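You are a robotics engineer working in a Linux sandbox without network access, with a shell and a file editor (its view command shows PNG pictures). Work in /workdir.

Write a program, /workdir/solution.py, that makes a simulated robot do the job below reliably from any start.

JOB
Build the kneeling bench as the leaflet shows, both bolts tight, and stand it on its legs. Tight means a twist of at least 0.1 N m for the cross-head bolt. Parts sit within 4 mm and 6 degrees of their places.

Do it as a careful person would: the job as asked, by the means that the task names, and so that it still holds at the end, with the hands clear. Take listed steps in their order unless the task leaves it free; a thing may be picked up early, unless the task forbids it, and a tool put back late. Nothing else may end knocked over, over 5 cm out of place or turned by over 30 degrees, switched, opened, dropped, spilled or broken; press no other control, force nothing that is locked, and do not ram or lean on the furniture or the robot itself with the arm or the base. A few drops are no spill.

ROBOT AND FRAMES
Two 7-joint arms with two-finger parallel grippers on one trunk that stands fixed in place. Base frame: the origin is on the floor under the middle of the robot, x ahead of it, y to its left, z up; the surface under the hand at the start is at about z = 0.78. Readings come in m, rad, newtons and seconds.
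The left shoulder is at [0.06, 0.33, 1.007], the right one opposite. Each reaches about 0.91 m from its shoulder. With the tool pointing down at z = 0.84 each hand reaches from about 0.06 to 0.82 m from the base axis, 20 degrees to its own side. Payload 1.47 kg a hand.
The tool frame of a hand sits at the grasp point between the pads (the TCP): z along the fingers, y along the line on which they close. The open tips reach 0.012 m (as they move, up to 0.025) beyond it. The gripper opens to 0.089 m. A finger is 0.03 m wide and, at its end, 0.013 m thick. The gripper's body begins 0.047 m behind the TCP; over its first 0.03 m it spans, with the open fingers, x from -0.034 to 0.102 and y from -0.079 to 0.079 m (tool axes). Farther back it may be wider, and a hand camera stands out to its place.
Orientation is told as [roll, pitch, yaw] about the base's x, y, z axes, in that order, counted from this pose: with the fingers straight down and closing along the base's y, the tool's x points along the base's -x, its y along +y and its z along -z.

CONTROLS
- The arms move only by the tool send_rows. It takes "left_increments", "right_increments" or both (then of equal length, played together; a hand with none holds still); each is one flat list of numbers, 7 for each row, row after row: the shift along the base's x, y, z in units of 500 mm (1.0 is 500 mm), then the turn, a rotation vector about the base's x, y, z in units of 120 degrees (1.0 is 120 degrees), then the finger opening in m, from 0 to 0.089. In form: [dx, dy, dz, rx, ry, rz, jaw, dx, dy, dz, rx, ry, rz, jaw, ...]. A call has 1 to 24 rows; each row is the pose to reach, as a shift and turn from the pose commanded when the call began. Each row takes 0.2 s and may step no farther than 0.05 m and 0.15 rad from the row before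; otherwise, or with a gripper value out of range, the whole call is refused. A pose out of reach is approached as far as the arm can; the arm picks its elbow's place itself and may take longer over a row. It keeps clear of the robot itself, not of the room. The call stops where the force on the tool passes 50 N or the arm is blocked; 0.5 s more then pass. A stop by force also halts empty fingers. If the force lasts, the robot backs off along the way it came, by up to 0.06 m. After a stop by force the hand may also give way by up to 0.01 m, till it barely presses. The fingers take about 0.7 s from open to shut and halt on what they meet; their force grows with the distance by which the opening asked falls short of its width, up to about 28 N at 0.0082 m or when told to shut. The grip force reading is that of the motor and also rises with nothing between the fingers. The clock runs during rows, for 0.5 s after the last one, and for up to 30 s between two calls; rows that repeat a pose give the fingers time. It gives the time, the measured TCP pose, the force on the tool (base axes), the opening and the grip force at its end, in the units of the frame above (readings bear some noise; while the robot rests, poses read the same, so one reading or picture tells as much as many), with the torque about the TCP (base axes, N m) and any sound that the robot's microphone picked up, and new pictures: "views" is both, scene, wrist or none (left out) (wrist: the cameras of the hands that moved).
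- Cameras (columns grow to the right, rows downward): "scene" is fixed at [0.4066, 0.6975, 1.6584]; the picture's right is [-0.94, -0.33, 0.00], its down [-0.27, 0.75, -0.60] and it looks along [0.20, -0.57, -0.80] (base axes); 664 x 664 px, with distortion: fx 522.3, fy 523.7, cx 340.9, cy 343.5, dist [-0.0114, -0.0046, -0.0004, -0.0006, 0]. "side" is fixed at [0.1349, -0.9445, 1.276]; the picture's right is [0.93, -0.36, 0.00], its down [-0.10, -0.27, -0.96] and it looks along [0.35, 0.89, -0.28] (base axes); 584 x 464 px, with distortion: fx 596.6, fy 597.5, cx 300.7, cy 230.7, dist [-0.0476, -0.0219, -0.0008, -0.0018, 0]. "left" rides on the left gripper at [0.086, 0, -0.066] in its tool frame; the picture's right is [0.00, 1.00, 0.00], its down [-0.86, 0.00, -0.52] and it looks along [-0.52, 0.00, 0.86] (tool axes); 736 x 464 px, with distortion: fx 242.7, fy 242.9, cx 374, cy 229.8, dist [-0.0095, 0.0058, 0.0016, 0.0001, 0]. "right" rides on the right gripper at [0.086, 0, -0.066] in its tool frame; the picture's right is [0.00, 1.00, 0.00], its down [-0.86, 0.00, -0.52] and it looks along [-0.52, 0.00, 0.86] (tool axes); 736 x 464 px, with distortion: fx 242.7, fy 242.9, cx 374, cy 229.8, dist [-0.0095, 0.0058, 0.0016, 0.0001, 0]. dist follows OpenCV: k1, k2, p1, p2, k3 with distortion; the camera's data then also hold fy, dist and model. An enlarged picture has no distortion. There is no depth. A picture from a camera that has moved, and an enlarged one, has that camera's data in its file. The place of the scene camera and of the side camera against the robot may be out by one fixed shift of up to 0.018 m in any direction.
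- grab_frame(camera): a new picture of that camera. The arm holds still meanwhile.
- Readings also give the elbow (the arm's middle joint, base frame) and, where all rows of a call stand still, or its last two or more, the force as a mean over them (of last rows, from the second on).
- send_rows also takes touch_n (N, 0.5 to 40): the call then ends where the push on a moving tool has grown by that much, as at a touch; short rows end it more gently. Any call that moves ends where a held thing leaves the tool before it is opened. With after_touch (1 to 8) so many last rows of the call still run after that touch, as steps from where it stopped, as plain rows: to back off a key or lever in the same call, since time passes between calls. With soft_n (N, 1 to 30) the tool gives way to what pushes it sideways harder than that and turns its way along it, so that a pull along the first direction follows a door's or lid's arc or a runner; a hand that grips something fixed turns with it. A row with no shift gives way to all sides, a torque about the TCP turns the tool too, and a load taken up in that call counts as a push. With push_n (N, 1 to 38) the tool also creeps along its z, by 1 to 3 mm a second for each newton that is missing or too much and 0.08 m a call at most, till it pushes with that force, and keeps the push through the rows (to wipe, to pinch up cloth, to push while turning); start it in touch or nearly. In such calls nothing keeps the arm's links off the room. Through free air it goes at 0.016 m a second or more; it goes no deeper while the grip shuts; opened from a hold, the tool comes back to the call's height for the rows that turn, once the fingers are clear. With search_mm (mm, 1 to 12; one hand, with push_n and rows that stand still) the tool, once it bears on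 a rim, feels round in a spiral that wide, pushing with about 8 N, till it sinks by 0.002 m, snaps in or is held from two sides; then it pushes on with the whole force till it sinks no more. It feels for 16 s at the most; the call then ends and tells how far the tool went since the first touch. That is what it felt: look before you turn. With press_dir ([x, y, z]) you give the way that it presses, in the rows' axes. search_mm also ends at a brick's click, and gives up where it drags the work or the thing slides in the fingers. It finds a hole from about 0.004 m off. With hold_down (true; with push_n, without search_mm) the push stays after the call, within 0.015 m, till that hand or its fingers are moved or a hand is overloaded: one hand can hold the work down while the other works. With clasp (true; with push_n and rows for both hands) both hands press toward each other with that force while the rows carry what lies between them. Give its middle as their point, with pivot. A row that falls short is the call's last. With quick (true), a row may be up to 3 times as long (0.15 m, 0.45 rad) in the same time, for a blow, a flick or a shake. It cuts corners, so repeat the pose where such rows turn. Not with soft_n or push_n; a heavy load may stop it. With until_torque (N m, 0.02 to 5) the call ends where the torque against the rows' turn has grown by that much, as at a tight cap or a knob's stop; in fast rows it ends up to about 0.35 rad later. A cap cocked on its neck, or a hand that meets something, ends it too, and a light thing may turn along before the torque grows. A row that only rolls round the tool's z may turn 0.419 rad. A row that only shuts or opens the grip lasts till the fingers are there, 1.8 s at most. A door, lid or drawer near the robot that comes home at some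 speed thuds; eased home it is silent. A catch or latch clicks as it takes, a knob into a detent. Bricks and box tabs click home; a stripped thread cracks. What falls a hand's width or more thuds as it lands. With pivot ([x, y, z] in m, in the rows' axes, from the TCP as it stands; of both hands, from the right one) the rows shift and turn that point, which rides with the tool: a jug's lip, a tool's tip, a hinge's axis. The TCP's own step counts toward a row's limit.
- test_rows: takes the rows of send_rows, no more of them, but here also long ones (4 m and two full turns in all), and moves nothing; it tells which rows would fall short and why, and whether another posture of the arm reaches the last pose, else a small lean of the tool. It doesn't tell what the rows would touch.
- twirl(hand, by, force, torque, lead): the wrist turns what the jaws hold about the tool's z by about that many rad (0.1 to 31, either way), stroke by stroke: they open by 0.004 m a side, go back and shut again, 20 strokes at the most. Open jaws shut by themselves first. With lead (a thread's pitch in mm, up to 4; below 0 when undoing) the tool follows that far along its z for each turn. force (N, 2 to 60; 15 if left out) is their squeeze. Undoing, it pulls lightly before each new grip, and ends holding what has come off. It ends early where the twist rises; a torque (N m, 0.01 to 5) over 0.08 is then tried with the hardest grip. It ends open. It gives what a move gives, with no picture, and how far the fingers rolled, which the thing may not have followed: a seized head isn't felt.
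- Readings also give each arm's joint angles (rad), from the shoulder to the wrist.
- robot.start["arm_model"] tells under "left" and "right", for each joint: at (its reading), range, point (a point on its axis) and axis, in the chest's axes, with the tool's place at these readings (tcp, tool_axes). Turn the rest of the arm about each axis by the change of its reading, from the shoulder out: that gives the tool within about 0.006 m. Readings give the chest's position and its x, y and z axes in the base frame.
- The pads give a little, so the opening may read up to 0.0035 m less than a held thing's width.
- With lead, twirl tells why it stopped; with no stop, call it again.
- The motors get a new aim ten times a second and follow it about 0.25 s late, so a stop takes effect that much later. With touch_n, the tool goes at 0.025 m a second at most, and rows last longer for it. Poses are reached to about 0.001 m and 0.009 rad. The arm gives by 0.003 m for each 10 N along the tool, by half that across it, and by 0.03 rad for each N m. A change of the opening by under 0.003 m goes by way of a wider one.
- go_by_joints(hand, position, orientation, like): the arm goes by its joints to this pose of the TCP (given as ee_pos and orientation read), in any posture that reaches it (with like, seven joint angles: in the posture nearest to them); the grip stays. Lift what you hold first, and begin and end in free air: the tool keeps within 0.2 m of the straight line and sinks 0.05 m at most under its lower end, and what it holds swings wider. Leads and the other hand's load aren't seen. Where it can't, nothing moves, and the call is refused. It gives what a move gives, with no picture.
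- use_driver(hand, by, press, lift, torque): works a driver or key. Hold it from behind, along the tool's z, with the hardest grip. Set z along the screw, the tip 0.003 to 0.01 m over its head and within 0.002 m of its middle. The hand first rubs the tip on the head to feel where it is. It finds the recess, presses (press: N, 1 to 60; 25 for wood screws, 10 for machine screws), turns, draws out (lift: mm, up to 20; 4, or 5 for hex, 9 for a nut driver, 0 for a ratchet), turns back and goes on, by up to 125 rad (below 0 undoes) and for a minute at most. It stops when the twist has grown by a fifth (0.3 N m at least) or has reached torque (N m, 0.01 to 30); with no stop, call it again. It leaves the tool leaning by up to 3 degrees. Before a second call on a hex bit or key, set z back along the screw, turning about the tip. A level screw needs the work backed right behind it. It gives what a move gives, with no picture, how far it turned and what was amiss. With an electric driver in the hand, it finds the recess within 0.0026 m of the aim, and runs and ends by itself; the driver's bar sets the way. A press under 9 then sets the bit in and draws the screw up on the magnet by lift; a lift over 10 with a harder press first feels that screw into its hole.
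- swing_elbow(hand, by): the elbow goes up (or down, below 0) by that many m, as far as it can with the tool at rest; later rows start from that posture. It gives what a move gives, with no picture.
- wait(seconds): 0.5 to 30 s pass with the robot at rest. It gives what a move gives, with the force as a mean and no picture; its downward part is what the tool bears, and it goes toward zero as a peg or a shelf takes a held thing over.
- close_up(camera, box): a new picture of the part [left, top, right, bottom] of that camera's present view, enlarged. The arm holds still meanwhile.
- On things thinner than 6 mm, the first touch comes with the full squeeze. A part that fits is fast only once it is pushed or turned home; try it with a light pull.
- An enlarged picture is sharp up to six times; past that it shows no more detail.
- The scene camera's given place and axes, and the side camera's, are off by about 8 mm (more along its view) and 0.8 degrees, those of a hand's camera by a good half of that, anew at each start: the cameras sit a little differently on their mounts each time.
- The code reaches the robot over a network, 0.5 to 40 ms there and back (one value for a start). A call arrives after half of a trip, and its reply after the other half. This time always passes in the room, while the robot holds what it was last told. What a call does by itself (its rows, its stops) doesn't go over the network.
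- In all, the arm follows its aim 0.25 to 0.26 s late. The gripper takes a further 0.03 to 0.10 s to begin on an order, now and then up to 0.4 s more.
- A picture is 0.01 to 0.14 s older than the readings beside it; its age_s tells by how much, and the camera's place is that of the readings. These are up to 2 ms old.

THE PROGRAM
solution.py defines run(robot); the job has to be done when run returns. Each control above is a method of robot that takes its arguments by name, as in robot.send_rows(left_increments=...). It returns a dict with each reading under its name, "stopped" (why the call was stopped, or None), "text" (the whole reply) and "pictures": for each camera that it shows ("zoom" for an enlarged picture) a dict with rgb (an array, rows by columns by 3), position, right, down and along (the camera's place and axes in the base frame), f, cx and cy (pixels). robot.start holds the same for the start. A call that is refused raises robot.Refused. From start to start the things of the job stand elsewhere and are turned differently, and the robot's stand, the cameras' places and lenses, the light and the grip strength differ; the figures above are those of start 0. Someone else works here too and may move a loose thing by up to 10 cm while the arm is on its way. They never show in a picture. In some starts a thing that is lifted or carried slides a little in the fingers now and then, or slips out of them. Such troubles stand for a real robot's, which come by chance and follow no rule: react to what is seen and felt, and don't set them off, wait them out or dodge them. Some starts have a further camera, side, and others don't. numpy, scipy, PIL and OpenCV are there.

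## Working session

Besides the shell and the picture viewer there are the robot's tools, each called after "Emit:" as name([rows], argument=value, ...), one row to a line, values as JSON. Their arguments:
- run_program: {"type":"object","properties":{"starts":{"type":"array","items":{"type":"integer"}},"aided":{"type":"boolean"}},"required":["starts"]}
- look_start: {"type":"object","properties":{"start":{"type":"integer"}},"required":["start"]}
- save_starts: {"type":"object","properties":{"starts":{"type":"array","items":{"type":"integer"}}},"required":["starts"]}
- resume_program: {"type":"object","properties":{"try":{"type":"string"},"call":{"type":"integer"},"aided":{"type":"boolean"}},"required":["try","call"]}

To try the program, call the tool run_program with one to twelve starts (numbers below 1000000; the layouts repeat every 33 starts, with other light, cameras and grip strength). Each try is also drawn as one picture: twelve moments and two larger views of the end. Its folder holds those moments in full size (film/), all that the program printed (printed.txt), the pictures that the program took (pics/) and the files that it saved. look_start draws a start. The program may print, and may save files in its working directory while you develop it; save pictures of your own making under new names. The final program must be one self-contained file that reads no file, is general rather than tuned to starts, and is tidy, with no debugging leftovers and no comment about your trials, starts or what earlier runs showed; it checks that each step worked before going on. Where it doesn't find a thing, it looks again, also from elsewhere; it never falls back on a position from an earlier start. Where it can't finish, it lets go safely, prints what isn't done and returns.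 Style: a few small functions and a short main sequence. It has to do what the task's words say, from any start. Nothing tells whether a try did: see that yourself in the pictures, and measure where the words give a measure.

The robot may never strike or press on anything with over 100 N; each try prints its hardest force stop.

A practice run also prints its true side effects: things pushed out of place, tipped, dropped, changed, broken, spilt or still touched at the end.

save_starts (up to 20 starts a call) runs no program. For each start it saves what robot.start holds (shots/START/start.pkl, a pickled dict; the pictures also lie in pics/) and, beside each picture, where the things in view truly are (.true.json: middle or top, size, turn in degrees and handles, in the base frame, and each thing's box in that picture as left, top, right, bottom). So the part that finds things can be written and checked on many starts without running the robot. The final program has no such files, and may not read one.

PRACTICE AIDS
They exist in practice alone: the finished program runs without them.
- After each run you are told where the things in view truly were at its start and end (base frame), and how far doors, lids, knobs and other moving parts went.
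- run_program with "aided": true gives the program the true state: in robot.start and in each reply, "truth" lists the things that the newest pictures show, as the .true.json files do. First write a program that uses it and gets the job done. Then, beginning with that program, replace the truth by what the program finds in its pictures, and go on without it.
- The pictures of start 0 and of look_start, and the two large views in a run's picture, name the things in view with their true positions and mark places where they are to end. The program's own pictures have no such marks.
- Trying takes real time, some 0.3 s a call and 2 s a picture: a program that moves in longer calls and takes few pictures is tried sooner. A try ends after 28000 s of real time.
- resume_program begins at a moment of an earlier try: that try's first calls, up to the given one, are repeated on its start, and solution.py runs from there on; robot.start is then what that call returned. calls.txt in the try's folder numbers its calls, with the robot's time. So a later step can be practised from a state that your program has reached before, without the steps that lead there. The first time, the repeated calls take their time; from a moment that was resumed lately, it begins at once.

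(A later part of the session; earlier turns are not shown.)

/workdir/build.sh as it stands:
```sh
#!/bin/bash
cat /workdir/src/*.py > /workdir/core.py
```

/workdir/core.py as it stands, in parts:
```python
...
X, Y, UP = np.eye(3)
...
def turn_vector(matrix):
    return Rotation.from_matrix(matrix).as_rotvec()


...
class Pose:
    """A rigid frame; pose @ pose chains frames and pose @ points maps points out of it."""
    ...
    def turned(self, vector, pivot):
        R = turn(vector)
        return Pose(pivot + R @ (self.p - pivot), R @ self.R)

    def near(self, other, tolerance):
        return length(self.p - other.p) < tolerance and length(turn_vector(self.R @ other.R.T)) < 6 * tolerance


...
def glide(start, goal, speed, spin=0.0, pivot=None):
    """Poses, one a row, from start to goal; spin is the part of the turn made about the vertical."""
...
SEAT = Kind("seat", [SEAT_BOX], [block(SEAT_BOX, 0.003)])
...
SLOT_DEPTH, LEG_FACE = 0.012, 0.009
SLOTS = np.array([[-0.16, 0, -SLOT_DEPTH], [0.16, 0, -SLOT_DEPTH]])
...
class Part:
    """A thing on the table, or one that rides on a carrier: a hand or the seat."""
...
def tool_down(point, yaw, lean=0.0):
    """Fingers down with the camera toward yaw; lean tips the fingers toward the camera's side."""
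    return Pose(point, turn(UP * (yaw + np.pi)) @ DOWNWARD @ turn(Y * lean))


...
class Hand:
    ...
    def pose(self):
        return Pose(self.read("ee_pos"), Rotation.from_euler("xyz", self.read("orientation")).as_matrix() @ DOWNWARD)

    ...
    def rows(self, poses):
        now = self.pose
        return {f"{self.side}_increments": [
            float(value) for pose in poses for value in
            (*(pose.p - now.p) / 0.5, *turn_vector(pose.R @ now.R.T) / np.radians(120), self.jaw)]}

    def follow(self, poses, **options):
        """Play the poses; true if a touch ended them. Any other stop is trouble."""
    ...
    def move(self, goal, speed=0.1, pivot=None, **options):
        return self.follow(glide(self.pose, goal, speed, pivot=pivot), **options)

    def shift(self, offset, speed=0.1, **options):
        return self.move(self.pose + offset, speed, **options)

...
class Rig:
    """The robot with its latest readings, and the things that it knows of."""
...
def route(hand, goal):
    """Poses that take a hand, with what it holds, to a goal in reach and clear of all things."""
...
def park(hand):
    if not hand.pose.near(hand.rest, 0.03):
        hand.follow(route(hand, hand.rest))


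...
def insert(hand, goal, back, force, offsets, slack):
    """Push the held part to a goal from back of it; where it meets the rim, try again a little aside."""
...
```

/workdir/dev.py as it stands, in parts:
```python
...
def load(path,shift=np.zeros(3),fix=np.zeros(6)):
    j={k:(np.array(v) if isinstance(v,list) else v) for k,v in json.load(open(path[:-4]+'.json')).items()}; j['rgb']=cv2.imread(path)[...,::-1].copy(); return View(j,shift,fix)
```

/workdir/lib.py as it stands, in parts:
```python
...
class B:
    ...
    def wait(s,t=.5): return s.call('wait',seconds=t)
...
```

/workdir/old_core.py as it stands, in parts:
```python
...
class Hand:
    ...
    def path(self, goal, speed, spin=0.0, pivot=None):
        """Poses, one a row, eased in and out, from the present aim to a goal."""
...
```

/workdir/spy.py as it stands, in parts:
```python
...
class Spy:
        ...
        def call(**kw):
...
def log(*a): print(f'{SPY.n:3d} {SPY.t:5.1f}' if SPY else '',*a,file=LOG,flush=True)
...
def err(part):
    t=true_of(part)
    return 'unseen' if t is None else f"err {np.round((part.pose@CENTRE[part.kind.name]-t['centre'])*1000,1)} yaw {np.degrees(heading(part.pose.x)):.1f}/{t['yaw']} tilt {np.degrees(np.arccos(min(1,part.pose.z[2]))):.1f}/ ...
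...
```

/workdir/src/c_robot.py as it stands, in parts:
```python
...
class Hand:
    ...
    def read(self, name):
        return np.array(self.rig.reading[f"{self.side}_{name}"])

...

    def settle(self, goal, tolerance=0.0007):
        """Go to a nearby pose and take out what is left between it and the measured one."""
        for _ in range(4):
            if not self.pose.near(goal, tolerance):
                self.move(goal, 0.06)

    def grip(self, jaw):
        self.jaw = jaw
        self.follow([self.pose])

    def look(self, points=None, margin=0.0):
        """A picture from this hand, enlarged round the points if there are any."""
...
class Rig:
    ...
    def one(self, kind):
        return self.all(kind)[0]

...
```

Emit:
run_program(starts=[6,1], aided=true)

```text
start 6: the program ran to its end; ended at 222 s after 144 calls; force stops 0; side effects: kb bar is still touched; picture: runs/022_start6/film.png
truly, at the start (base frame, m): bench seat middle [0.366, 0.062, 0.79], turned -93.0 degrees; bench leg middle [0.576, 0.197, 0.881], turned -85.0 degrees; bench leg middle [0.582, 0.127, 0.881], turned 95.0 degrees; locking bar middle [0.634, 0.339, 0.789], turned 1.0 degrees; cross-head bolt middle [0.508, 0.0, 0.799], turned 33.0 degrees; cross-head bolt middle [0.651, 0.294, 0.799], turned 29.0 degrees; electric cross screwdriver middle [0.36, 0.415, 0.939], turned 1.0 degrees; cross screwdriver middle [0.443, 0.417, 0.881], turned 1.0 degrees; way bar (green end pushed in: it drives in; red: o middle [0.36, 0.411, 0.888], slid to 0.005 (shut -0.005, open 0.005); electric cross screwdriver shaft middle [0.359, 0.416, 0.835], turned to 0.0 degrees (shut 0.0, open 360.0); tool block middle [0.402, 0.417, 0.815], turned 1.0 degrees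; leg holder middle [0.581, 0.137, 0.795], turned -85.0 degrees
truly, at the end (base frame, m): bench seat middle [0.366, 0.062, 0.79], turned -93.0 degrees; bench leg middle [0.374, 0.222, 0.875], turned -93.0 degrees; bench leg middle [0.356, -0.097, 0.875], turned -93.0 degrees; locking bar middle [0.227, -0.204, 0.99], turned -119.0 degrees; cross-head bolt middle [0.508, 0.0, 0.799], turned 33.0 degrees; cross-head bolt middle [0.651, 0.294, 0.799], turned 29.0 degrees; electric cross screwdriver middle [0.36, 0.415, 0.939], turned 1.0 degrees; way bar (green end pushed in: it drives in; red: o middle [0.36, 0.411, 0.888], slid to 0.005 (shut -0.005, open 0.005); cross screwdriver middle [0.443, 0.417, 0.881], turned 1.0 degrees; electric cross screwdriver shaft middle [0.359, 0.416, 0.835], turned to 0.0 degrees (shut 0.0, open 360.0); tool block middle [0.402, 0.417, 0.815], turned 1.0 degrees
truly, parts that move: way bar (green end pushed in: it drives in; red: o slides from -5 (shut) to 5 (open) mm: 5 at the start, 5 to 5 on the way, 5 at the end; electric cross screwdriver shaft turns from 0 (shut) to 360 (open) degrees: 0 at the start, 0 to 0 on the way, 0 at the end; left prop table drawer slides from 0 (shut) to 705 (open) mm: 0 at the start, 0 to 0 on the way, 0 at the end
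FAIL Trouble('the right arm stopped: out of reach') ['fit_bar', 'start_bar', 'bring', 'travel', 'follow']
sim 222 real 481

start 1: the program ran to its end; ended at 109 s after 61 calls; force stops 0; side effects: none; picture: runs/022_start1/film.png
truly, at the start (base frame, m): bench seat middle [0.308, -0.177, 0.79], turned -88.0 degrees; bench leg middle [0.516, -0.075, 0.881], turned -91.0 degrees; bench leg middle [0.515, -0.145, 0.881], turned 89.0 degrees; locking bar middle [0.596, 0.088, 0.789], turned -3.0 degrees; cross-head bolt middle [0.438, -0.012, 0.799], turned -157.0 degrees; cross-head bolt middle [0.482, -0.262, 0.799], turned 70.0 degrees; electric cross screwdriver middle [0.352, 0.173, 0.939], turned 0.0 degrees; way bar (green end pushed in: it drives in; red: o middle [0.352, 0.169, 0.888], slid to 0.005 (shut -0.005, open 0.005); cross screwdriver middle [0.435, 0.175, 0.881], turned 0.0 degrees; flaxseed eye pillow middle [0.526, -0.625, 0.792]; electric cross screwdriver shaft middle [0.352, 0.174, 0.835], turned to 0.0 degrees (shut 0.0, open 360.0); tool block middle [0.394, 0.174, 0.815], turned 0.0 degrees; rolled green yoga mat middle [0.775, -0.389, 0.841]; leg holder middle [0.515, -0.135, 0.795], turned -91.0 degrees; cork yoga block middle [0.72, -0.65, 0.818], turned -2.0 degrees
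truly, at the end (base frame, m): bench seat middle [0.308, -0.177, 0.79], turned -88.0 degrees; bench leg middle [0.315, -0.377, 0.809], turned 95.0 degrees; bench leg middle [0.515, -0.145, 0.881], turned 89.0 degrees; locking bar middle [0.596, 0.088, 0.789], turned -3.0 degrees; cross-head bolt middle [0.438, -0.012, 0.799], turned -157.0 degrees; cross-head bolt middle [0.482, -0.262, 0.799], turned 70.0 degrees; leg holder middle [0.515, -0.135, 0.795], turned -91.0 degrees; flaxseed eye pillow middle [0.526, -0.625, 0.792]; electric cross screwdriver middle [0.352, 0.173, 0.939], turned 0.0 degrees
truly, parts that move: way bar (green end pushed in: it drives in; red: o slides from -5 (shut) to 5 (open) mm: 5 at the start, 5 to 5 on the way, 5 at the end; electric cross screwdriver shaft turns from 0 (shut) to 360 (open) degrees: 0 at the start, 0 to 0 on the way, 0 at the end; left prop table drawer slides from 0 (shut) to 705 (open) mm: 0 at the start, 0 to 0 on the way, 0 at the end
FAIL Trouble('the right arm stopped: stopped in row 23 (right hand): the held thing left the tool; the commanded pose is now the measured one') ['set_legs', 'bring', 'travel', 'follow']
sim 109 real 205
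```

```bash
cd /workdir && cut -c1-260 runs/022_start6/log.txt | head -60; echo; cut -c1-260 runs/022_start1/log.txt | head -20; tail -12 runs/022_start1/calls.txt
```

```text
 19  39.7 cal right 8 [ 0.0008 -0.0089 -0.0049 -0.0032  0.001  -0.0007  0.3656  0.0618  1.5082 -0.0001] rms 0.13 err [-0.4 -0.2  0. ] yaw 86.4/-93.0 tilt 0.0/0
 38  74.8 cal left 8 [-0.0004 -0.0027  0.0021 -0.0032 -0.0013  0.0004  0.3657  0.0618  1.5094  0.0006] rms 0.17 err [-0.3 -0.2  0. ] yaw 86.5/-93.0 tilt 0.0/0
 47  86.2 survey [('tool block', [0.402, 0.417]), ('electric driver', [0.36, 0.415]), ('hand driver', [0.443, 0.417]), ('bolt', [0.651, 0.294]), ('bolt', [0.508, 0.0]), ('locking bar', [0.634, 0.339]), ('leg', [0.582, 0.127]), ('leg', [0.576, 0.197]), ('leg ho
 50  91.2 sight leg err [0. 0. 0.] yaw 95.0/-85.0 tilt 0.0/0
 52  96.7      l {'touch_n': 6} [0.5765, 0.1962, 0.9377] F [0.3, 0.7, 0.3] M [-0.01, 0.0, -0.02] jaw 0.0396
 55  99.5 close_on left leg [0.5763 0.1969 0.9358] lean 0.00 roll 0.3 q7 0.3 jaw 0.018
 58 101.6 held leg err [ 0.3 -0.  -0.1] yaw 94.9/-85.0 tilt 0.2/0 jaw 0.018
 61 105.2 held leg err [ 0.2 -0.3  0.1] yaw 86.7/-93.0 tilt 0.3/0 jaw 0.018
 62 105.2 seat err [-0.3 -0.2  0. ] yaw 86.5/-93.0 tilt 0.0/0
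 67 110.7      l {'touch_n': 7} [0.3751, 0.2223, 0.9382] F [0.6, 0.3, -1.9] M [-0.01, 0.06, 0.0] jaw 0.018 stopped in row 5 (left hand): touch; the commanded pose now 
 70 111.4 held leg err [0.6 0.  0.2] yaw 86.7/-93.0 tilt 0.2/0 jaw 0.018
 75 116.5      l {'touch_n': 7} [0.3748, 0.2216, 0.9299] F [0.6, 0.9, 0.2] M [0.08, 0.03, 0.03] jaw 0.018 stopped in row 7 (left hand): touch; the commanded pose now 
 75 116.5 insert left [0.3748 0.2216 0.9299] lean 0.00 roll 0.3 q7 0.3 jaw 0.018
 77 119.2 let_go left seat [0.3755 0.2218 1.0043] lean 0.00 roll 0.3 q7 0.3 jaw 0.0395
 78 119.2 confirm leg err [ 1.5 -0.5  0. ] yaw 86.5/-93.0 tilt 0.0/0
 80 122.7 sight leg err [0. 0. 0.] yaw -85.0/95.0 tilt 0.0/0
 81 126.7      l {'touch_n': 6} [0.5809, 0.1273, 0.9386] F [-0.4, -0.3, -1.0] M [0.01, -0.03, -0.01] jaw 0.0395
 85 130.3 close_on left leg [0.5817 0.1266 0.9356] lean 0.00 roll 0.5 q7 0.4 jaw 0.018
 88 132.5 held leg err [-0.1 -0.1 -0.1] yaw -84.9/95.0 tilt 0.0/0 jaw 0.018
 92 139.9 held leg err [-0.3 -0.3 -0.2] yaw 86.7/-93.0 tilt 0.2/0 jaw 0.018
 93 139.9 seat err [-0.3 -0.2  0. ] yaw 86.5/-93.0 tilt 0.0/0
 98 145.3      l {'touch_n': 7} [0.3567, -0.0977, 0.9396] F [0.2, 0.4, -2.3] M [-0.02, -0.02, -0.02] jaw 0.018 stopped in row 4 (left hand): touch; the commanded pose now 
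101 146.0 held leg err [ 0.2  0.1 -0.5] yaw 86.4/-94.0 tilt 0.2/0 jaw 0.018
106 151.0      l {'touch_n': 7} [0.3561, -0.0981, 0.9295] F [0.0, 1.3, 4.0] M [0.05, 0.18, -0.02] jaw 0.018
106 151.0 insert left [ 0.3561 -0.0981  0.9295] lean 0.01 roll -2.2 q7 -2.2 jaw 0.018
108 154.1 let_go left seat [ 0.3549 -0.0983  0.9995] lean 0.00 roll -2.2 q7 -2.2 jaw 0.0396
109 154.1 confirm leg err [-0.1 -0.9  0. ] yaw 86.5/-93.0 tilt 0.0/0
112 165.1 sight locking bar err [0. 0. 0.] yaw 1.0/1.0 tilt 0.0/0
113 168.4      l {'touch_n': 6} [0.5594, 0.3375, 0.8126] F [-0.8, -0.3, 0.3] M [0.0, -0.03, -0.01] jaw 0.0513
117 172.6 close_on left locking bar [0.5585 0.3385 0.8106] lean 0.20 roll 0.0 q7 -0.1 jaw 0.0362
119 174.7 held locking bar err [ 0.8  0.6 -0.6] yaw 1.1/1.0 tilt 0.1/0 jaw 0.0362
122 183.5 held locking bar err [ 0.8  0.1 -0.5] yaw -27.8/-28.0 tilt 0.2/0 jaw 0.0362
123 183.5 seat err [-0.3 -0.2  0. ] yaw 86.5/-93.0 tilt 0.0/0
128 189.1      l {'touch_n': 3} [0.2539, 0.1, 0.8297] F [-0.1, 0.8, -1.1] M [0.03, 0.05, 0.01] jaw 0.0362 stopped in row 5 (left hand): touch; the commanded pose now 
128 189.1 insert left [0.2539 0.1    0.8297] lean 0.20 roll 0.3 q7 0.2 jaw 0.0362
130 191.5 let_go left [0.2533 0.0998 0.8897] lean 0.20 roll 0.3 q7 0.2 jaw 0.0516
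134 206.4 sight locking bar err [-0.2 -0.5  0. ] yaw -27.6/-28.0 tilt 0.0/0
136 210.5      r {'touch_n': 6} [0.2289, 0.1138, 0.8316] F [0.0, 0.3, 0.0] M [0.03, -0.01, 0.02] jaw 0.0519
141 214.3 close_on right locking bar [0.2292 0.1144 0.8305] lean 0.18 roll 1.3 q7 -1.1 jaw 0.0361
143 216.1 held locking bar err [ 0.3 -0.3  0.1] yaw -28.1/-28.0 tilt 0.5/0 jaw 0.0361
144 222.3      r {} [0.2779, -0.1143, 1.0176] F [6.5, 0.7, -1.1] M [0.15, -0.29, 1.52] jaw 0.0435 the right upper arm leant on something, up to 10 N
144 222.3 FAIL l last):
  File "/workdir/spy.py", line 61, in run
    try: core.run(SPY); log('END')
         ~~~~~~~~^^^^^
  File "/workdir/core.py", line 962, in run
    step(rig)
    ~~~~^^^^^
  File "/workdir/core.py", line 795, in fit_bar
    start_bar(rig)
    ~~~~~~~~~^^^^^
  File "/workdir/core.py", line 743, in start_bar
    bring(hand, lambda: seat.pose @ in_mortise(end, FIRST_LEG - 0.02))
    ~~~~~^^^^^^^^^^^^^^^^^^^^^^^^^^^^^^^^^^^^^^^^^^^^^^^^^^^^^^^^^^^^^
  File "/workdir/core.py", line 621, in bring
    travel(hand, goal_for() @ hand.held.local.inv)
    ~~~~~~^^^^^^^^^^^^^^^^^^^^^^^^^^^^^^^^^^^^^^^^
  File "/workdir/core.py", line 494, in travel
    hand.follow(route(hand, goal))
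    ~~~~~~~~~~~^^^^^^^^^^^^^^^^^^^

 18  35.7 cal right 8 [ 0.0035 -0.0023  0.0002  0.0021 -0.0024  0.0026  0.3077 -0.1772  1.6058  0.0012] rms 0.4 err [-0.3 -0.2  0. ] yaw 92.0/-88.0 tilt 0.0/0
 37  70.5 cal left 8 [-0.0016  0.001   0.003  -0.0068  0.0011 -0.0008  0.3076 -0.1772  1.6061 -0.0004] rms 0.3 err [-0.4 -0.2  0. ] yaw 92.0/-88.0 tilt 0.0/0
 46  82.0 survey [('tool block', [0.394, 0.174]), ('hand driver', [0.435, 0.175]), ('electric driver', [0.352, 0.173]), ('bolt', [0.482, -0.262]), ('bolt', [0.438, -0.012]), ('locking bar', [0.596, 0.088]), ('leg', [0.515, -0.145]), ('leg', [0.516, -0.075]), (
 50  91.9 sight leg err [0. 0. 0.] yaw 89.0/-91.0 tilt 0.0/0
 52  96.8      r {'touch_n': 6} [0.516, -0.0736, 0.9358] F [-1.2, -0.6, 0.3] M [-0.04, 0.03, -0.01] jaw 0.0407
 57 100.8 close_on right leg [ 0.5164 -0.0748  0.936 ] lean 0.01 roll -0.5 q7 0.1 jaw 0.018
 60 103.0 held leg err [-1.5  0.3  0.2] yaw 88.6/-91.0 tilt 0.3/0 jaw 0.018
 61 108.9      r {} [0.3128, -0.3369, 0.9757] F [-0.3, -0.7, -0.9] M [-0.01, -0.01, 0.01] jaw 0.0003 stopped in row 23 (right hand): the held thing left the tool; the commanded pose is now the measured one
 61 108.9 FAIL most recent call last):
  File "/workdir/spy.py", line 61, in run
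    try: core.run(SPY); log('END')
         ~~~~~~~~^^^^^
  File "/workdir/core.py", line 962, in run
    step(rig)
    ~~~~^^^^^
  File "/workdir/core.py", line 681, in set_legs
    bring(hand, lambda: seat.pose @ Pose(slot + UP * 0.045))
    ~~~~~^^^^^^^^^^^^^^^^^^^^^^^^^^^^^^^^^^^^^^^^^^^^^^^^^^^
  File "/workdir/core.py", line 621, in bring
    travel(hand, goal_for() @ hand.held.local.inv)
50 91.9 s grab_frame
51 92.9 s send_rows
52 96.8 s send_rows
53 97.5 s send_rows
54 98.3 s send_rows
55 99.0 s send_rows
56 99.7 s send_rows
57 100.8 s send_rows
58 103.0 s send_rows
59 103.0 s grab_frame
60 103.0 s close_up
61 108.9 s send_rows
```

View /workdir/runs/022_start1/film.png

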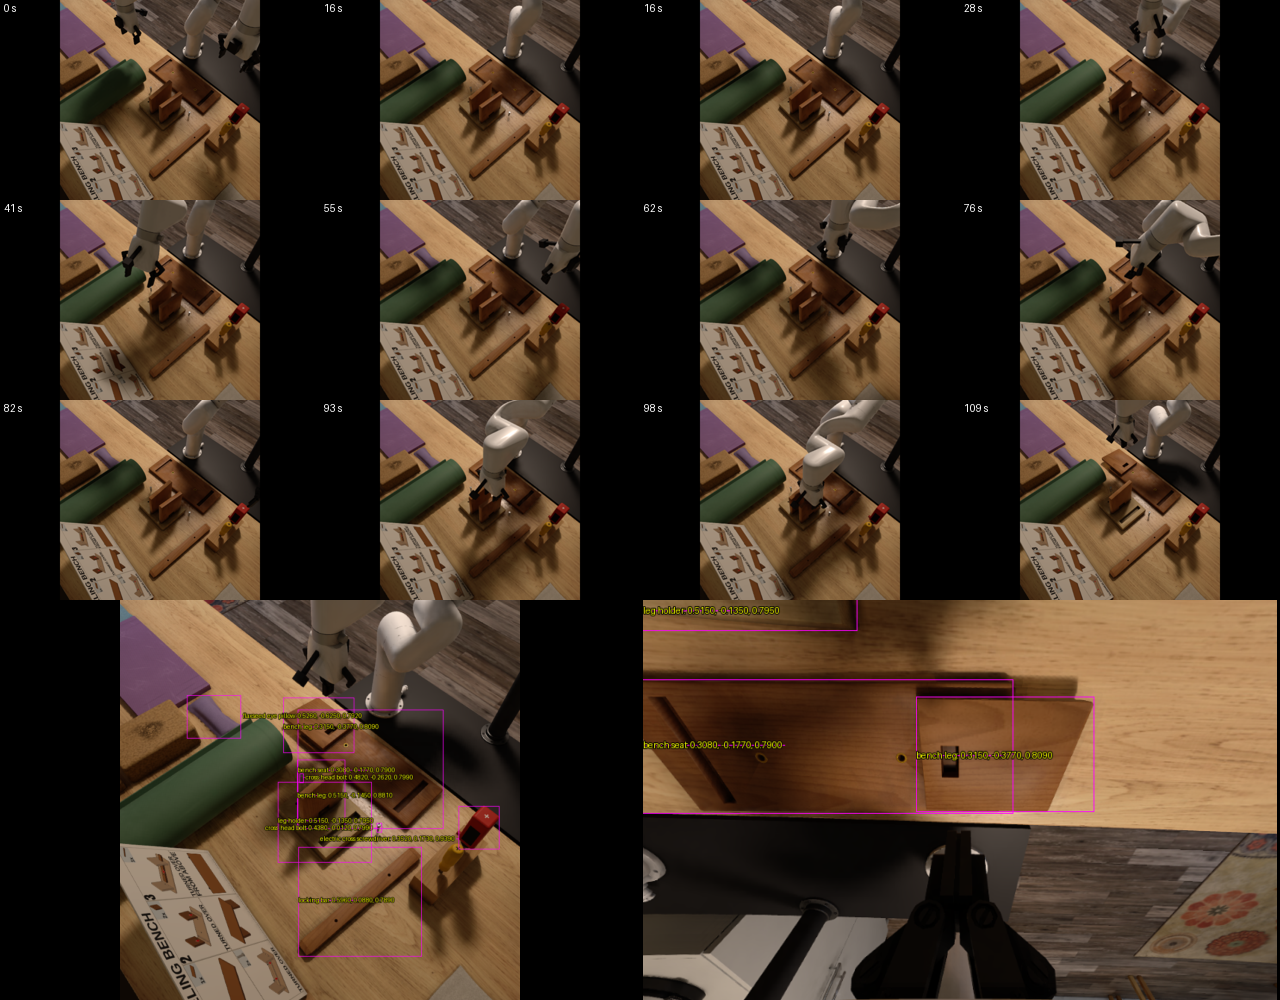

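```bash
cd /workdir && cat > solution.py <<'EOF'
import sys; sys.path.insert(0,'/workdir')
from core import *
import spy
from spy import log
def run(robot):
    rig=Rig(robot); L,R=rig.hands
    park(R)
    rng=np.random.default_rng(0)
    for g in (tool_down([.4,.2,1.06],0),tool_down([.45,0,1.06],-2.5),tool_down([.62,.2,1.06],0.3)):
        L.follow(route(L,g)); e=lambda:(np.round((L.pose.p-g.p)*1000,1),np.round(turn_vector(L.pose.R@g.R.T)*1000))
        log('arrive',*e()); rig.call('wait',seconds=.5); log('wait',*e())
        for k in range(5): L.move(g,.06); log(' settle',*e())
        for k in range(4):
            g=g+(-UP*.002); L.shift(-UP*.002,.02); log(' down',*e())
        g=g+(-UP*.012); L.shift(-UP*.012,.02); log(' down12',*e())
        g=g+(UP*.005); L.shift(UP*.005,.02); log(' up5',*e())
        for k in range(2): L.move(g,.06); log(' settle',*e())
        g=g+(-UP*.005); L.move(g,.02); log(' down5',*e())
EOF
```

```text
(no output)
```

Emit:
run_program(starts=[6], aided=true)

```text
start 6: the program ran to its end; ended at 66 s after 53 calls; force stops 0; side effects: none; picture: runs/023_start6/film.png
truly, at the start (base frame, m): bench seat middle [0.366, 0.062, 0.79], turned -93.0 degrees; bench leg middle [0.576, 0.197, 0.881], turned -85.0 degrees; bench leg middle [0.582, 0.127, 0.881], turned 95.0 degrees; locking bar middle [0.634, 0.339, 0.789], turned 1.0 degrees; cross-head bolt middle [0.508, 0.0, 0.799], turned 33.0 degrees; cross-head bolt middle [0.651, 0.294, 0.799], turned 29.0 degrees; electric cross screwdriver middle [0.36, 0.415, 0.939], turned 1.0 degrees; cross screwdriver middle [0.443, 0.417, 0.881], turned 1.0 degrees; way bar (green end pushed in: it drives in; red: o middle [0.36, 0.411, 0.888], slid to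 0.005 (shut -0.005, open 0.005); electric cross screwdriver shaft middle [0.359, 0.416, 0.835], turned to 0.0 degrees (shut 0.0, open 360.0); tool block middle [0.402, 0.417, 0.815], turned 1.0 degrees; leg holder middle [0.581, 0.137, 0.795], turned -85.0 degrees
truly, at the end (base frame, m): bench seat middle [0.366, 0.062, 0.79], turned -93.0 degrees; bench leg middle [0.576, 0.197, 0.881], turned -85.0 degrees; bench leg middle [0.582, 0.127, 0.881], turned 95.0 degrees; locking bar middle [0.634, 0.339, 0.789], turned 1.0 degrees; cross-head bolt middle [0.508, 0.0, 0.799], turned 33.0 degrees; cross-head bolt middle [0.651, 0.294, 0.799], turned 29.0 degrees; leg holder middle [0.581, 0.137, 0.795], turned -85.0 degrees; cross screwdriver middle [0.443, 0.417, 0.881], turned 1.0 degrees; electric cross screwdriver middle [0.36, 0.415, 0.939], turned 1.0 degrees; way bar (green end pushed in: it drives in; red: o middle [0.36, 0.411, 0.888], slid to 0.005 (shut -0.005, open 0.005); leaflet middle [0.964, 0.233, 0.913], turned -97.0 degrees; tool block middle [0.402, 0.417, 0.815], turned 1.0 degrees; left prop table drawer middle [0.622, 0.288, 0.663], slid to 0.0 (shut 0.0, open 0.705); electric cross screwdriver shaft middle [0.359, 0.416, 0.835], turned to 0.0 degrees (shut 0.0, open 360.0); rolled green yoga mat middle [0.825, -0.139, 0.841]
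truly, parts that move: way bar (green end pushed in: it drives in; red: o slides from -5 (shut) to 5 (open) mm: 5 at the start, 5 to 5 on the way, 5 at the end; electric cross screwdriver shaft turns from 0 (shut) to 360 (open) degrees: 0 at the start, 0 to 0 on the way, 0 at the end; left prop table drawer slides from 0 (shut) to 705 (open) mm: 0 at the start, 0 to 0 on the way, 0 at the end
```

```bash
cd /workdir && cat runs/023_start6/log.txt
```

```text
 arrive [ 1.2 -0.3  0.3] [-4. -6. -7.]
 wait [ 1.2 -0.3  1. ] [-4. -7. -7.]
  settle [-0.3 -0.2 -0.5] [5. 2. 2.]
  settle [-0.5 -0.3  0.5] [-4.  2.  2.]
  settle [-0.6 -0.2 -0.6] [-4.  3.  2.]
  settle [ 0.3  0.1 -0.6] [ 5. -5.  2.]
  settle [ 0.6 -0.1  0.6] [ 5.  2. -7.]
  down [-0.7  0.1  0.1] [ 5.  4. -7.]
  down [-0.5  0.2  1.1] [ 5.  4. -7.]
  down [-0.7  0.1  1. ] [ 5.  4. -7.]
  down [-0.7  0.3  0.7] [ 5.  4. -7.]
  down12 [-0.6  0.6  0.5] [ 5.  4. -7.]
  up5 [-0.9  0.9  0.9] [ 5.  2. -7.]
  settle [ 0.8 -1.  -0.2] [-4.  3.  2.]
  settle [-1.1  0.5 -0.3] [-4. -7.  2.]
  down5 [ 0.8 -0.2  0.3] [ 5.  2. -0.]
 arrive [-0.1  0.9 -0.1] [8. 1. 2.]
 wait [-0.1  1.  -0.3] [7. 2. 4.]
  settle [ 0.1  0.1 -0.2] [-1.  1. -5.]
  settle [-0.4 -0.   0.6] [-1. -7.  2.]
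  settle [-0.3  0.1  0.8] [-1.  1.  4.]
  settle [-0.1  0.  -0.5] [-1.  2. -5.]
  settle [ 0.9  0.1 -0.2] [-1.  2. -5.]
  down [ 0.6 -1.1 -0.6] [-1.  2. -7.]
  down [ 0.9 -0.5  0.1] [-1.  2. -5.]
  down [ 0.7 -0.9  0. ] [-1.  2. -7.]
  down [ 0.7 -0.7  0.7] [-1.  2. -5.]
  down12 [ 1.  -0.1  0.4] [-1.  2. -5.]
  up5 [ 0.7 -1.   0.3] [-1.  2. -7.]
  settle [ 0.1  0.2 -0.1] [-3.  0.  2.]
  settle [ 0.3  0.3 -0.1] [-1.  2.  2.]
  down5 [-0.7  0.1 -0.3] [ 7. -1.  2.]
 arrive [-0.3  1.5  0.5] [ 1. -4. -1.]
 wait [-0.5  1.1  0.3] [ 1. -4. -3.]
  settle [-0.8  0.1  0.3] [ 1. -4.  6.]
  settle [ 0.4 -1.1  0.2] [ 2.  6. -3.]
  settle [0.3 0.1 0.5] [ 1. -4. -3.]
  settle [0.  0.1 0.2] [0. 5. 6.]
  settle [-0.1 -0.1  0.3] [ 1. -3. -3.]
  down [-0.1 -0.3 -0.2] [ 1. -3. -3.]
  down [-0.2 -0.5 -0.7] [ 1. -3. -3.]
  down [-0.2 -0.1 -0.9] [ 1. -3. -3.]
  down [-0.2 -0.3 -0.6] [ 1. -3. -3.]
  down12 [ 0.1 -0.5 -1.9] [ 1. -3. -3.]
  up5 [-0.1 -0.5 -1.5] [ 1. -3. -3.]
  settle [-0.2  0.2  0.7] [-4. -3.  4.]
  settle [ 0.  -1.2 -0.4] [-4. -3.  4.]
  down5 [0.6 0.3 0.7] [ 4.  4. -7.]
```

```bash
cd /workdir && cat >> spy.py <<'EOF'
KINDS={k.name:k for k in vars(core).values() if isinstance(k,Kind)}
def set_state(rig,st):
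    rig.parts=[Part(KINDS[n],Pose(p,R)) for n,p,R,c in st['parts']]
    for part,(n,p,R,c) in zip(rig.parts,st['parts']):
        part.carrier=None if c is None else rig.hands[c=='right'] if isinstance(c,str) else rig.parts[c]
    for h in rig.hands: h.fix,h.jaw=st['hands'][h.side]
def resume(robot,rec):
    global SPY
    import glob
    start=dict(robot.start)
    if 'left_ee_pos' not in start: start=dict(robot.wait(seconds=.5))
    start['pictures']={c:robot.grab_frame(camera=c)['pictures'][c] for c in('left','right')}
    SPY=Spy(robot); SPY.start=start; rig=Rig(SPY)
    set_state(rig,pickle.load(open(glob.glob('/workdir/runs/'+rec+'*')[0],'rb'))['after'])
    return rig
EOF
python - <<'EOF'
s=open('/workdir/src/c_robot.py').read()
a=s.index('    def settle('); b=s.index('    def grip(')
s=s[:a]+'''    def settle(self, goal, point=None):
        """Go to a nearby pose, then shift until the tool, or a point that goes with it, is where it should be."""
        arm = np.zeros(3) if point is None else goal.inv @ point
        if not self.pose.near(goal, 0.0012):
            self.move(goal, 0.06)
        for _ in range(2):
            error = goal @ arm - self.pose @ arm
            if np.abs(error).max() > 0.0006:
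                self.shift(0.9 * error)

'''+s[b:]
open('/workdir/src/c_robot.py','w').write(s)
EOF
./build.sh; ls runs/022_start6/rec | head -12 | tr '\n' ' '
cat > solution.py <<'EOF'
import sys; sys.path.insert(0,'/workdir')
import spy
from spy import *
def run(robot):
    rig=resume(robot,'022_start6/rec/008'); L,R=rig.hands; leg=L.held; seat=rig.one(SEAT)
    true=seat.pose@Pose(SLOTS[1])
    st=lambda t:log(t,np.round((true.inv@leg.pose.p)*1000,1),np.round(turn_vector(true.R.T@leg.pose.R)*1000),'F',L.read('force'),'M',L.read('moment'))
    for dx,dy in ((0,0),(1.2,0),(-1.2,0),(0,1.5),(0,-1.5),(1.2,-1.5),(-1.2,1.5),(2,0),(-2,0)):
        goal=true@Pose([dx/1000,dy/1000,0]); log('== offset',dx,dy)
        corner=np.array([.009,.065,0]); rim=goal+UP*SLOT_DEPTH
        tilt=lambda p:p.turned(.08*goal.y-.025*goal.x,p@corner)
        out=.0018*goal.x+.002*goal.y
        first=tilt(rim)+(-out)
        L.settle((first+UP*.002)@leg.local.inv,first@corner); st('above')
        L.shift(-UP*.009,.015,touch_n=3); st('touch')
        here=leg.pose+1.6*out
        upright=Pose(here@corner-goal.R@corner,goal.R)
        L.follow(glide(L.pose,here@leg.local.inv,.012)+glide(here@leg.local.inv,upright@leg.local.inv,.03,pivot=here@corner)+[upright@leg.local.inv]*2,push_n=5,press_dir=[0,0,-1]); st('straight')
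        L.shift(-.6*out-UP*.016,.025,touch_n=7); st('in')
        L.shift(UP*.02,.05)
    L.look(); log(err(leg)); rig.robot.grab_frame(camera='scene'); log(err(seat))
EOF
```

```text
001_find_seat_.pkl 002_cal_.pkl 003_cal_.pkl 004_survey_.pkl 005_sight_leg.pkl 006_held_leg.pkl 007_held_leg.pkl 008_seat_seat.pkl 009_held_leg.pkl 010_confirm_leg.pkl 011_sight_leg.pkl 012_held_leg.pkl 
```

Emit:
resume_program(try="022_start6", call=62, aided=true)

```text
start 6: the program ran to its end; ended at 185 s after 63 calls; force stops 0; side effects: kb leg0 is still touched; picture: runs/024_start6/film.png
truly, at the start (base frame, m): bench seat middle [0.366, 0.062, 0.79], turned -93.0 degrees; bench leg middle [0.576, 0.197, 0.881], turned -85.0 degrees; bench leg middle [0.582, 0.127, 0.881], turned 95.0 degrees; locking bar middle [0.634, 0.339, 0.789], turned 1.0 degrees; cross-head bolt middle [0.508, 0.0, 0.799], turned 33.0 degrees; cross-head bolt middle [0.651, 0.294, 0.799], turned 29.0 degrees; electric cross screwdriver middle [0.36, 0.415, 0.939], turned 1.0 degrees; cross screwdriver middle [0.443, 0.417, 0.881], turned 1.0 degrees; way bar (green end pushed in: it drives in; red: o middle [0.36, 0.411, 0.888], slid to 0.005 (shut -0.005, open 0.005); electric cross screwdriver shaft middle [0.359, 0.416, 0.835], turned to 0.0 degrees (shut 0.0, open 360.0); tool block middle [0.402, 0.417, 0.815], turned 1.0 degrees; leg holder middle [0.581, 0.137, 0.795], turned -85.0 degrees
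truly, at the end (base frame, m): bench seat middle [0.365, 0.064, 0.79], turned -93.0 degrees; bench leg middle [0.377, 0.22, 0.908], turned -94.0 degrees; bench leg middle [0.582, 0.127, 0.881], turned 95.0 degrees; locking bar middle [0.634, 0.339, 0.789], turned 1.0 degrees; cross-head bolt middle [0.508, 0.0, 0.799], turned 33.0 degrees; cross-head bolt middle [0.651, 0.294, 0.799], turned 29.0 degrees; electric cross screwdriver middle [0.36, 0.415, 0.939], turned 1.0 degrees; way bar (green end pushed in: it drives in; red: o middle [0.36, 0.411, 0.888], slid to 0.005 (shut -0.005, open 0.005); cross screwdriver middle [0.443, 0.417, 0.881], turned 1.0 degrees; electric cross screwdriver shaft middle [0.359, 0.416, 0.835], turned to 0.0 degrees (shut 0.0, open 360.0); tool block middle [0.402, 0.417, 0.815], turned 1.0 degrees; leg holder middle [0.581, 0.137, 0.795], turned -85.0 degrees; left prop table drawer middle [0.622, 0.288, 0.663], slid to 0.0 (shut 0.0, open 0.705)
truly, parts that move: way bar (green end pushed in: it drives in; red: o slides from -5 (shut) to 5 (open) mm: 5 at the start, 5 to 5 on the way, 5 at the end; electric cross screwdriver shaft turns from 0 (shut) to 360 (open) degrees: 0 at the start, 0 to 0 on the way, 0 at the end; left prop table drawer slides from 0 (shut) to 705 (open) mm: 0 at the start, 0 to 0 on the way, 0 at the end
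```

```bash
cd /workdir && grep -v "{'" runs/024_start6/log.txt | cut -c1-150
```

```text
  0   0.0 == offset 0 0
  3 108.5 above [-2.2 -1.7 16.6] [-26.  73.   1.] F [ 0.  -0.4 -1.8] M [ 0.02  0.02 -0.01]
  4 110.0 touch [-2.  -2.2 12.8] [-25.  73.   1.] F [ 0.5  0.3 -1.3] M [ 0.    0.   -0.02]
  5 112.3 straight [-0.2  0.  -0.4] [-2.  4.  4.] F [1.1 0.9 2.5] M [0.08 0.12 0.02]
  6 113.5 in [-0.2  0.7 -0.3] [-2.  9.  2.] F [ 0.7  0.  -0.3] M [-0.02 -0.03  0.03]
  7 115.0 == offset 1.2 0
 10 117.4 above [ 0.  -2.  17.4] [-30.  75.  -0.] F [-0.4 -0.1 -1.6] M [0.   0.01 0.02]
 11 119.1 touch [-0.1 -1.4 10.2] [-28.  75.  -0.] F [-0.5  0.5 -1.8] M [-0.02 -0.02 -0.01]
 12 121.4 straight [1.6 0.7 9.6] [-3.  7.  1.] F [-1.7 -0.8  4.1] M [-0.14 -0.19  0.  ]
 13 122.7 in [1.6 1.2 8.7] [-0.  7.  4.] F [-0.4 -1.1 -2.6] M [-0.12  0.06  0.05]
 14 124.2 == offset -1.2 0
 16 125.8 above [-2.7 -1.8 15.6] [-19.  84.   1.] F [-0.6  1.3 -2.3] M [ 0.02 -0.02  0.01]
 17 127.0 touch [-2.7 -1.5 14.4] [-19.  84.   3.] F [-0.2  0.4 -2.3] M [0.01 0.   0.01]
 18 129.4 straight [-0.2  0.5 13.5] [-2.  3.  4.] F [ 0.9 -1.3  2.6] M [-0.12  0.14  0.04]
 19 130.7 in [-0.5 -2.2 10.6] [-5.  2.  4.] F [ 0.3 -0.6 -1.6] M [-0.01  0.03  0.01]
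 20 132.2 == offset 0 1.5
 23 134.6 above [-1.9 -1.5 16.7] [-24.  79.   3.] F [-0.3  0.5 -1.8] M [0.02 0.01 0.  ]
 24 136.2 touch [-1.4 -1.  11.5] [-22.  79.   3.] F [-0.6 -0.8 -1.8] M [0.   0.02 0.01]
 25 138.6 straight [ 1.   1.6 -1.3] [-3.  2. -1.] F [ 1.  -0.5  0.1] M [-0.02  0.06  0.19]
 26 139.7 in [ 1.2  1.6 -1.4] [-2.  0. -1.] F [-0.4  0.6  0. ] M [-0.01 -0.02  0.01]
 27 141.2 == offset 0 -1.5
 29 142.9 above [-1.6 -3.3 16.4] [-30.  82.  -2.] F [-0.6  0.6 -1.8] M [-0.02 -0.03  0.02]
 30 144.7 touch [-0.9 -3.  10.2] [-26.  79.  -4.] F [ 0.5  1.1 -1.4] M [ 0.1   0.05 -0.03]
 31 147.0 straight [ 0.4 -1.   9.4] [-7.  4. -1.] F [-1.8  0.   4. ] M [-0.02 -0.08  0.  ]
 32 148.2 in [ 0.8 -1.   8. ] [-4.  3. -3.] F [ 1.1  0.3 -1.9] M [ 0.02 -0.01  0.02]
 33 149.8 == offset 1.2 -1.5
 36 152.1 above [-0.6 -3.7 16.2] [-17.  84.   5.] F [ 1.1  0.  -0.9] M [ 0.02 -0.01  0.  ]
 37 153.7 touch [ 0.2 -4.3  9.9] [-18.  82.   3.] F [ 0.1  1.5 -1.2] M [ 0.1   0.03 -0.06]
 38 156.1 straight [ 2.5 -1.9  7.8] [-5. -2.  5.] F [-1.7  0.1  3.7] M [ 0.04 -0.07  0.02]
 39 157.2 in [ 2.3 -1.7  7.4] [-7.  2.  6.] F [ 0.6 -0.4 -0.6] M [-0.16 -0.07 -0.02]
 40 158.7 == offset -1.2 1.5
 42 160.4 above [-2.7 -0.4 16.6] [-22.  80.  -4.] F [ 0.7 -0.3 -0.3] M [ 0.02  0.03 -0.05]
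 43 161.7 touch [-2.9 -0.8 13.4] [-22.  79.  -4.] F [-0.8 -0.5 -1. ] M [-0.02  0.03  0.02]
 44 164.1 straight [-0.7  1.3 12.5] [-3.  7. -1.] F [ 1.1 -0.5  1.7] M [-0.03  0.15 -0.03]
 45 165.5 in [-2.  -2.5 10.6] [-9.  5. -1.] F [ 0.   0.2 -1.1] M [-0.02  0.01 -0.02]
 46 167.0 == offset 2 0
 49 169.4 above [ 0.6 -2.6 16.2] [-24.  82.  -0.] F [-0.8  0.1 -1.9] M [0.05 0.04 0.03]
 50 171.1 touch [ 0.6 -1.8  9.6] [-24.  82.  -0.] F [ 0.7 -0.1 -2.3] M [ 0.    0.   -0.01]
 51 173.4 straight [ 2.2 -0.3  8.5] [-10.   2.   1.] F [-0.9 -0.6  3.7] M [-0.15 -0.2  -0.03]
 52 174.6 in [2.7 0.8 7.7] [-5.  4.  4.] F [-0.6 -0.3 -1.4] M [-0.05  0.    0.03]
 53 176.2 == offset -2 0
 55 177.8 above [-3.5 -2.  16.7] [-30.  84.   3.] F [-0.6  0.6 -1.7] M [ 0.02  0.01 -0.01]
 56 179.3 touch [-3.8 -2.  12.7] [-28.  84.   1.] F [ 0.3  1.4 -0.7] M [-0.02  0.05 -0.03]
 57 181.7 straight [-1.8  0.1 11.3] [ 0.  5. -0.] F [ 1.4 -0.1  3.2] M [-0.12  0.13  0.08]
 58 183.1 in [-1.9 -3.5  9.6] [-5.  2.  1.] F [-0.3 -0.3 -1.4] M [0.04 0.02 0.  ]
 60 184.6 err [ 0.7 -0.2 -3.7] yaw 86.5/-94.0 tilt 0.4/0
 61 184.6 err [ 0.7 -2.2  0. ] yaw 86.5/-93.0 tilt 0.0/0
```

```bash
cd /workdir && cat > solution.py <<'EOF'
import sys; sys.path.insert(0,'/workdir')
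import spy
from spy import *
def run(robot):
    rig=resume(robot,'022_start6/rec/008'); L,R=rig.hands; leg=L.held; seat=rig.one(SEAT)
    true=seat.pose@Pose(SLOTS[1])
    f=lambda:(np.round((true.inv@leg.pose.p)*1000,1),np.round(turn_vector(true.R.T@leg.pose.R)*1000))
    for dy in (0,1,-1,2):
      for dx in (0,.5,-.5,1,-1):
        goal=true@Pose([dx/1000,dy/1000,SLOT_DEPTH+.002])
        L.settle(goal@leg.local.inv,goal.p); a=f()
        L.shift(-UP*.007,.015,touch_n=3); b=f(); log('hop',dx,dy,a[0],*b,'IN' if b[0][2]<9 else '')
        L.shift(UP*(.015-b[0][2]/1000),.05)
    rig.robot.grab_frame(camera='scene'); log(err(seat),err(leg))
    for dx,dy in ((1.5,0),(-1.5,0),(0,2.5),(1.5,-2)):
        goal=true@Pose([dx/1000,dy/1000,SLOT_DEPTH+.002])
        L.settle(goal@leg.local.inv,goal.p); L.follow([L.pose]*2,push_n=6,search_mm=4); log('search',dx,dy,*f())
        L.shift(UP*.02,.05)
        rig.robot.grab_frame(camera='scene'); log(err(seat),err(leg))
EOF
```

```text
(no output)
```

Emit:
resume_program(try="022_start6", call=62, aided=true)

```text
start 6: the program crashed; ended at 190 s after 90 calls; force stops 0; side effects: kb leg0 is still touched; picture: runs/025_start6/film.png
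truly, at the start (base frame, m): bench seat middle [0.366, 0.062, 0.79], turned -93.0 degrees; bench leg middle [0.576, 0.197, 0.881], turned -85.0 degrees; bench leg middle [0.582, 0.127, 0.881], turned 95.0 degrees; locking bar middle [0.634, 0.339, 0.789], turned 1.0 degrees; cross-head bolt middle [0.508, 0.0, 0.799], turned 33.0 degrees; cross-head bolt middle [0.651, 0.294, 0.799], turned 29.0 degrees; electric cross screwdriver middle [0.36, 0.415, 0.939], turned 1.0 degrees; cross screwdriver middle [0.443, 0.417, 0.881], turned 1.0 degrees; way bar (green end pushed in: it drives in; red: o middle [0.36, 0.411, 0.888], slid to 0.005 (shut -0.005, open 0.005); electric cross screwdriver shaft middle [0.359, 0.416, 0.835], turned to 0.0 degrees (shut 0.0, open 360.0); tool block middle [0.402, 0.417, 0.815], turned 1.0 degrees; leg holder middle [0.581, 0.137, 0.795], turned -85.0 degrees
truly, at the end (base frame, m): bench seat middle [0.366, 0.062, 0.79], turned -93.0 degrees; bench leg middle [0.375, 0.222, 0.875], turned -93.0 degrees; bench leg middle [0.582, 0.127, 0.881], turned 95.0 degrees; locking bar middle [0.634, 0.339, 0.789], turned 1.0 degrees; cross-head bolt middle [0.508, 0.0, 0.799], turned 33.0 degrees; cross-head bolt middle [0.651, 0.294, 0.799], turned 29.0 degrees; way bar (green end pushed in: it drives in; red: o middle [0.36, 0.411, 0.888], slid to 0.005 (shut -0.005, open 0.005); electric cross screwdriver middle [0.36, 0.415, 0.939], turned 1.0 degrees; cross screwdriver middle [0.443, 0.417, 0.881], turned 1.0 degrees; electric cross screwdriver shaft middle [0.359, 0.416, 0.835], turned to 0.0 degrees (shut 0.0, open 360.0); tool block middle [0.402, 0.417, 0.815], turned 1.0 degrees; leg holder middle [0.581, 0.137, 0.795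], turned -85.0 degrees; left prop table drawer middle [0.622, 0.288, 0.663], slid to 0.0 (shut 0.0, open 0.705)
truly, parts that move: way bar (green end pushed in: it drives in; red: o slides from -5 (shut) to 5 (open) mm: 5 at the start, 5 to 5 on the way, 5 at the end; electric cross screwdriver shaft turns from 0 (shut) to 360 (open) degrees: 0 at the start, 0 to 0 on the way, 0 at the end; left prop table drawer slides from 0 (shut) to 705 (open) mm: 0 at the start, 0 to 0 on the way, 0 at the end
Traceback (most recent call last):
  File "solution.py", line 17, in run
    L.settle(goal@leg.local.inv,goal.p); L.follow([L.pose]*2,push_n=6,search_mm=4); log('search',dx,dy,*f())
                                         ~~~~~~~~^^^^^^^^^^^^^^^^^^^^^^^^^^^^^^^^^
  File "/workdir/core.py", line 337, in follow
    raise Trouble(f"the {self.side} arm stopped: {stopped or 'out of reach'}")
core.Trouble: the left arm stopped: stopped in row 2 (left hand): it sank and bears again, or is held from two sides; the commanded pose is now the measured one
```

```bash
cd /workdir && grep -v "{'touch" runs/025_start6/log.txt | cut -c1-330; cat runs/025_start6/printed.txt | tail -3
```

```text
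  3 109.2 hop 0 0 [-0.1 -0.1 13.8] [ 0.7 -0.7 10.2] [-3. -0.  2.] 
  8 113.6 hop 0.5 0 [ 0.5 -0.7 14.6] [-0.4 -0.5 10.7] [ 5. -7.  2.] 
 12 117.2 hop -0.5 0 [-0.4  0.2 14. ] [-0.2 -0.3  9.9] [-4.  2. -6.] 
 17 121.7 hop 1 0 [ 0.3 -0.2 14.4] [ 0.3  0.2 10.2] [5. 2. 2.] 
 21 125.4 hop -1 0 [-0.6  0.4 13.6] [0.  1.2 7.7] [-5. -0.  4.] IN
 23 127.6 hop 0 1 [ 0.1  1.1 14.3] [0.  0.4 7.7] [-3.  2.  2.] IN
 27 131.3 hop 0.5 1 [ 1.6  0.8 13.7] [-0.   1.   6.1] [-5. -0.  4.] IN
 31 135.0 hop -0.5 1 [-0.5  1.4 14.1] [-0.3  1.1  6.6] [ 5. -7.  2.] IN
 36 139.5 hop 1 1 [ 0.3  1.6 14.2] [0.3 1.3 6.5] [-5.  2.  2.] IN
 41 143.8 hop -1 1 [-1.4  1.6 13.2] [-2.2  1.  11.6] [ 4.  2. -7.] 
 46 148.3 hop 0 -1 [-0.3 -0.5 14.3] [-0.1 -0.7 10.1] [-5.  2.  2.] 
 51 152.5 hop 0.5 -1 [-0.3 -1.9 14.3] [ 0.7 -1.5 11.1] [ 2. -4.  2.] 
 55 156.2 hop -0.5 -1 [-0.1 -1.3 14.3] [-0.3 -1.  11. ] [ 2. -4.  2.] 
 59 159.9 hop 1 -1 [ 1.2 -0.7 14.2] [ 1.2 -0.6 10.7] [2. 5. 2.] 
 64 164.5 hop -1 -1 [-0.4 -0.1 14.3] [-0.8 -1.  10.5] [-5.  0. -3.] 
 67 167.6 hop 0 2 [-0.5  2.  14.2] [0.1 1.3 9.3] [2. 0. 1.] 
 71 171.3 hop 0.5 2 [ 1.3  2.9 13.6] [0.2 1.6 6.8] [-2.  0. -0.] IN
 75 175.0 hop -0.5 2 [-0.1  2.3 14.4] [0.3 2.3 7.4] [-5. -3. -0.] IN
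 78 178.0 hop 1 2 [ 1.2  1.5 14.2] [0.9 1.9 9.2] [2. 0. 1.] 
 82 181.7 hop -1 2 [-1.   2.2 13.6] [-1.1  2.3 10.4] [-5.  0. -0.] 
 84 182.4 err [ 0.7 -0.2  0. ] yaw 86.5/-93.0 tilt 0.0/0 err [ 0.3 -0.2  0.1] yaw 86.5/-93.0 tilt 0.3/0
 88 189.9      l {'push_n': 6, 'search_mm': 4} [0.3755, 0.222, 0.9293] F [-2.17, 0.28, 2.85] M [0.01, 0.03, 0.02] jaw 0.0182 the left tool went since the first touch: [-0.0008, -0.0005, -0.011] stopped in row 2 (left hand): it sank and bears again, or is held from two sides; the commanded pose is now the measured one
  File "/workdir/core.py", line 337, in follow
    raise Trouble(f"the {self.side} arm stopped: {stopped or 'out of reach'}")
core.Trouble: the left arm stopped: stopped in row 2 (left hand): it sank and bears again, or is held from two sides; the commanded pose is now the measured one
```

```bash
cd /workdir && cat > solution.py <<'EOF'
import sys; sys.path.insert(0,'/workdir')
import spy
from spy import *
def run(robot):
    rig=resume(robot,'022_start6/rec/008'); L,R=rig.hands; leg=L.held; seat=rig.one(SEAT)
    true=seat.pose@Pose(SLOTS[1]+[0,.0012,0])
    f=lambda:(np.round((true.inv@leg.pose.p)*1000,1),np.round(turn_vector(true.R.T@leg.pose.R)*1000))
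    for dx,dy in ((0,0),(-1.5,0),(0,2.5),(1.5,-2),(0,-2),(2,2),(-2,-1.5),(1,0)):
        goal=true@Pose([dx/1000,dy/1000,SLOT_DEPTH+.002])
        L.settle(goal@leg.local.inv,goal.p); rig.call('send_rows',**L.rows([L.pose]*2),push_n=6,search_mm=4); log('search',dx,dy,*f())
        L.shift(UP*(.018-f()[0][2]/1000),.05)
        rig.robot.grab_frame(camera='scene'); log(err(seat),err(leg))
EOF
```

```text
(no output)
```

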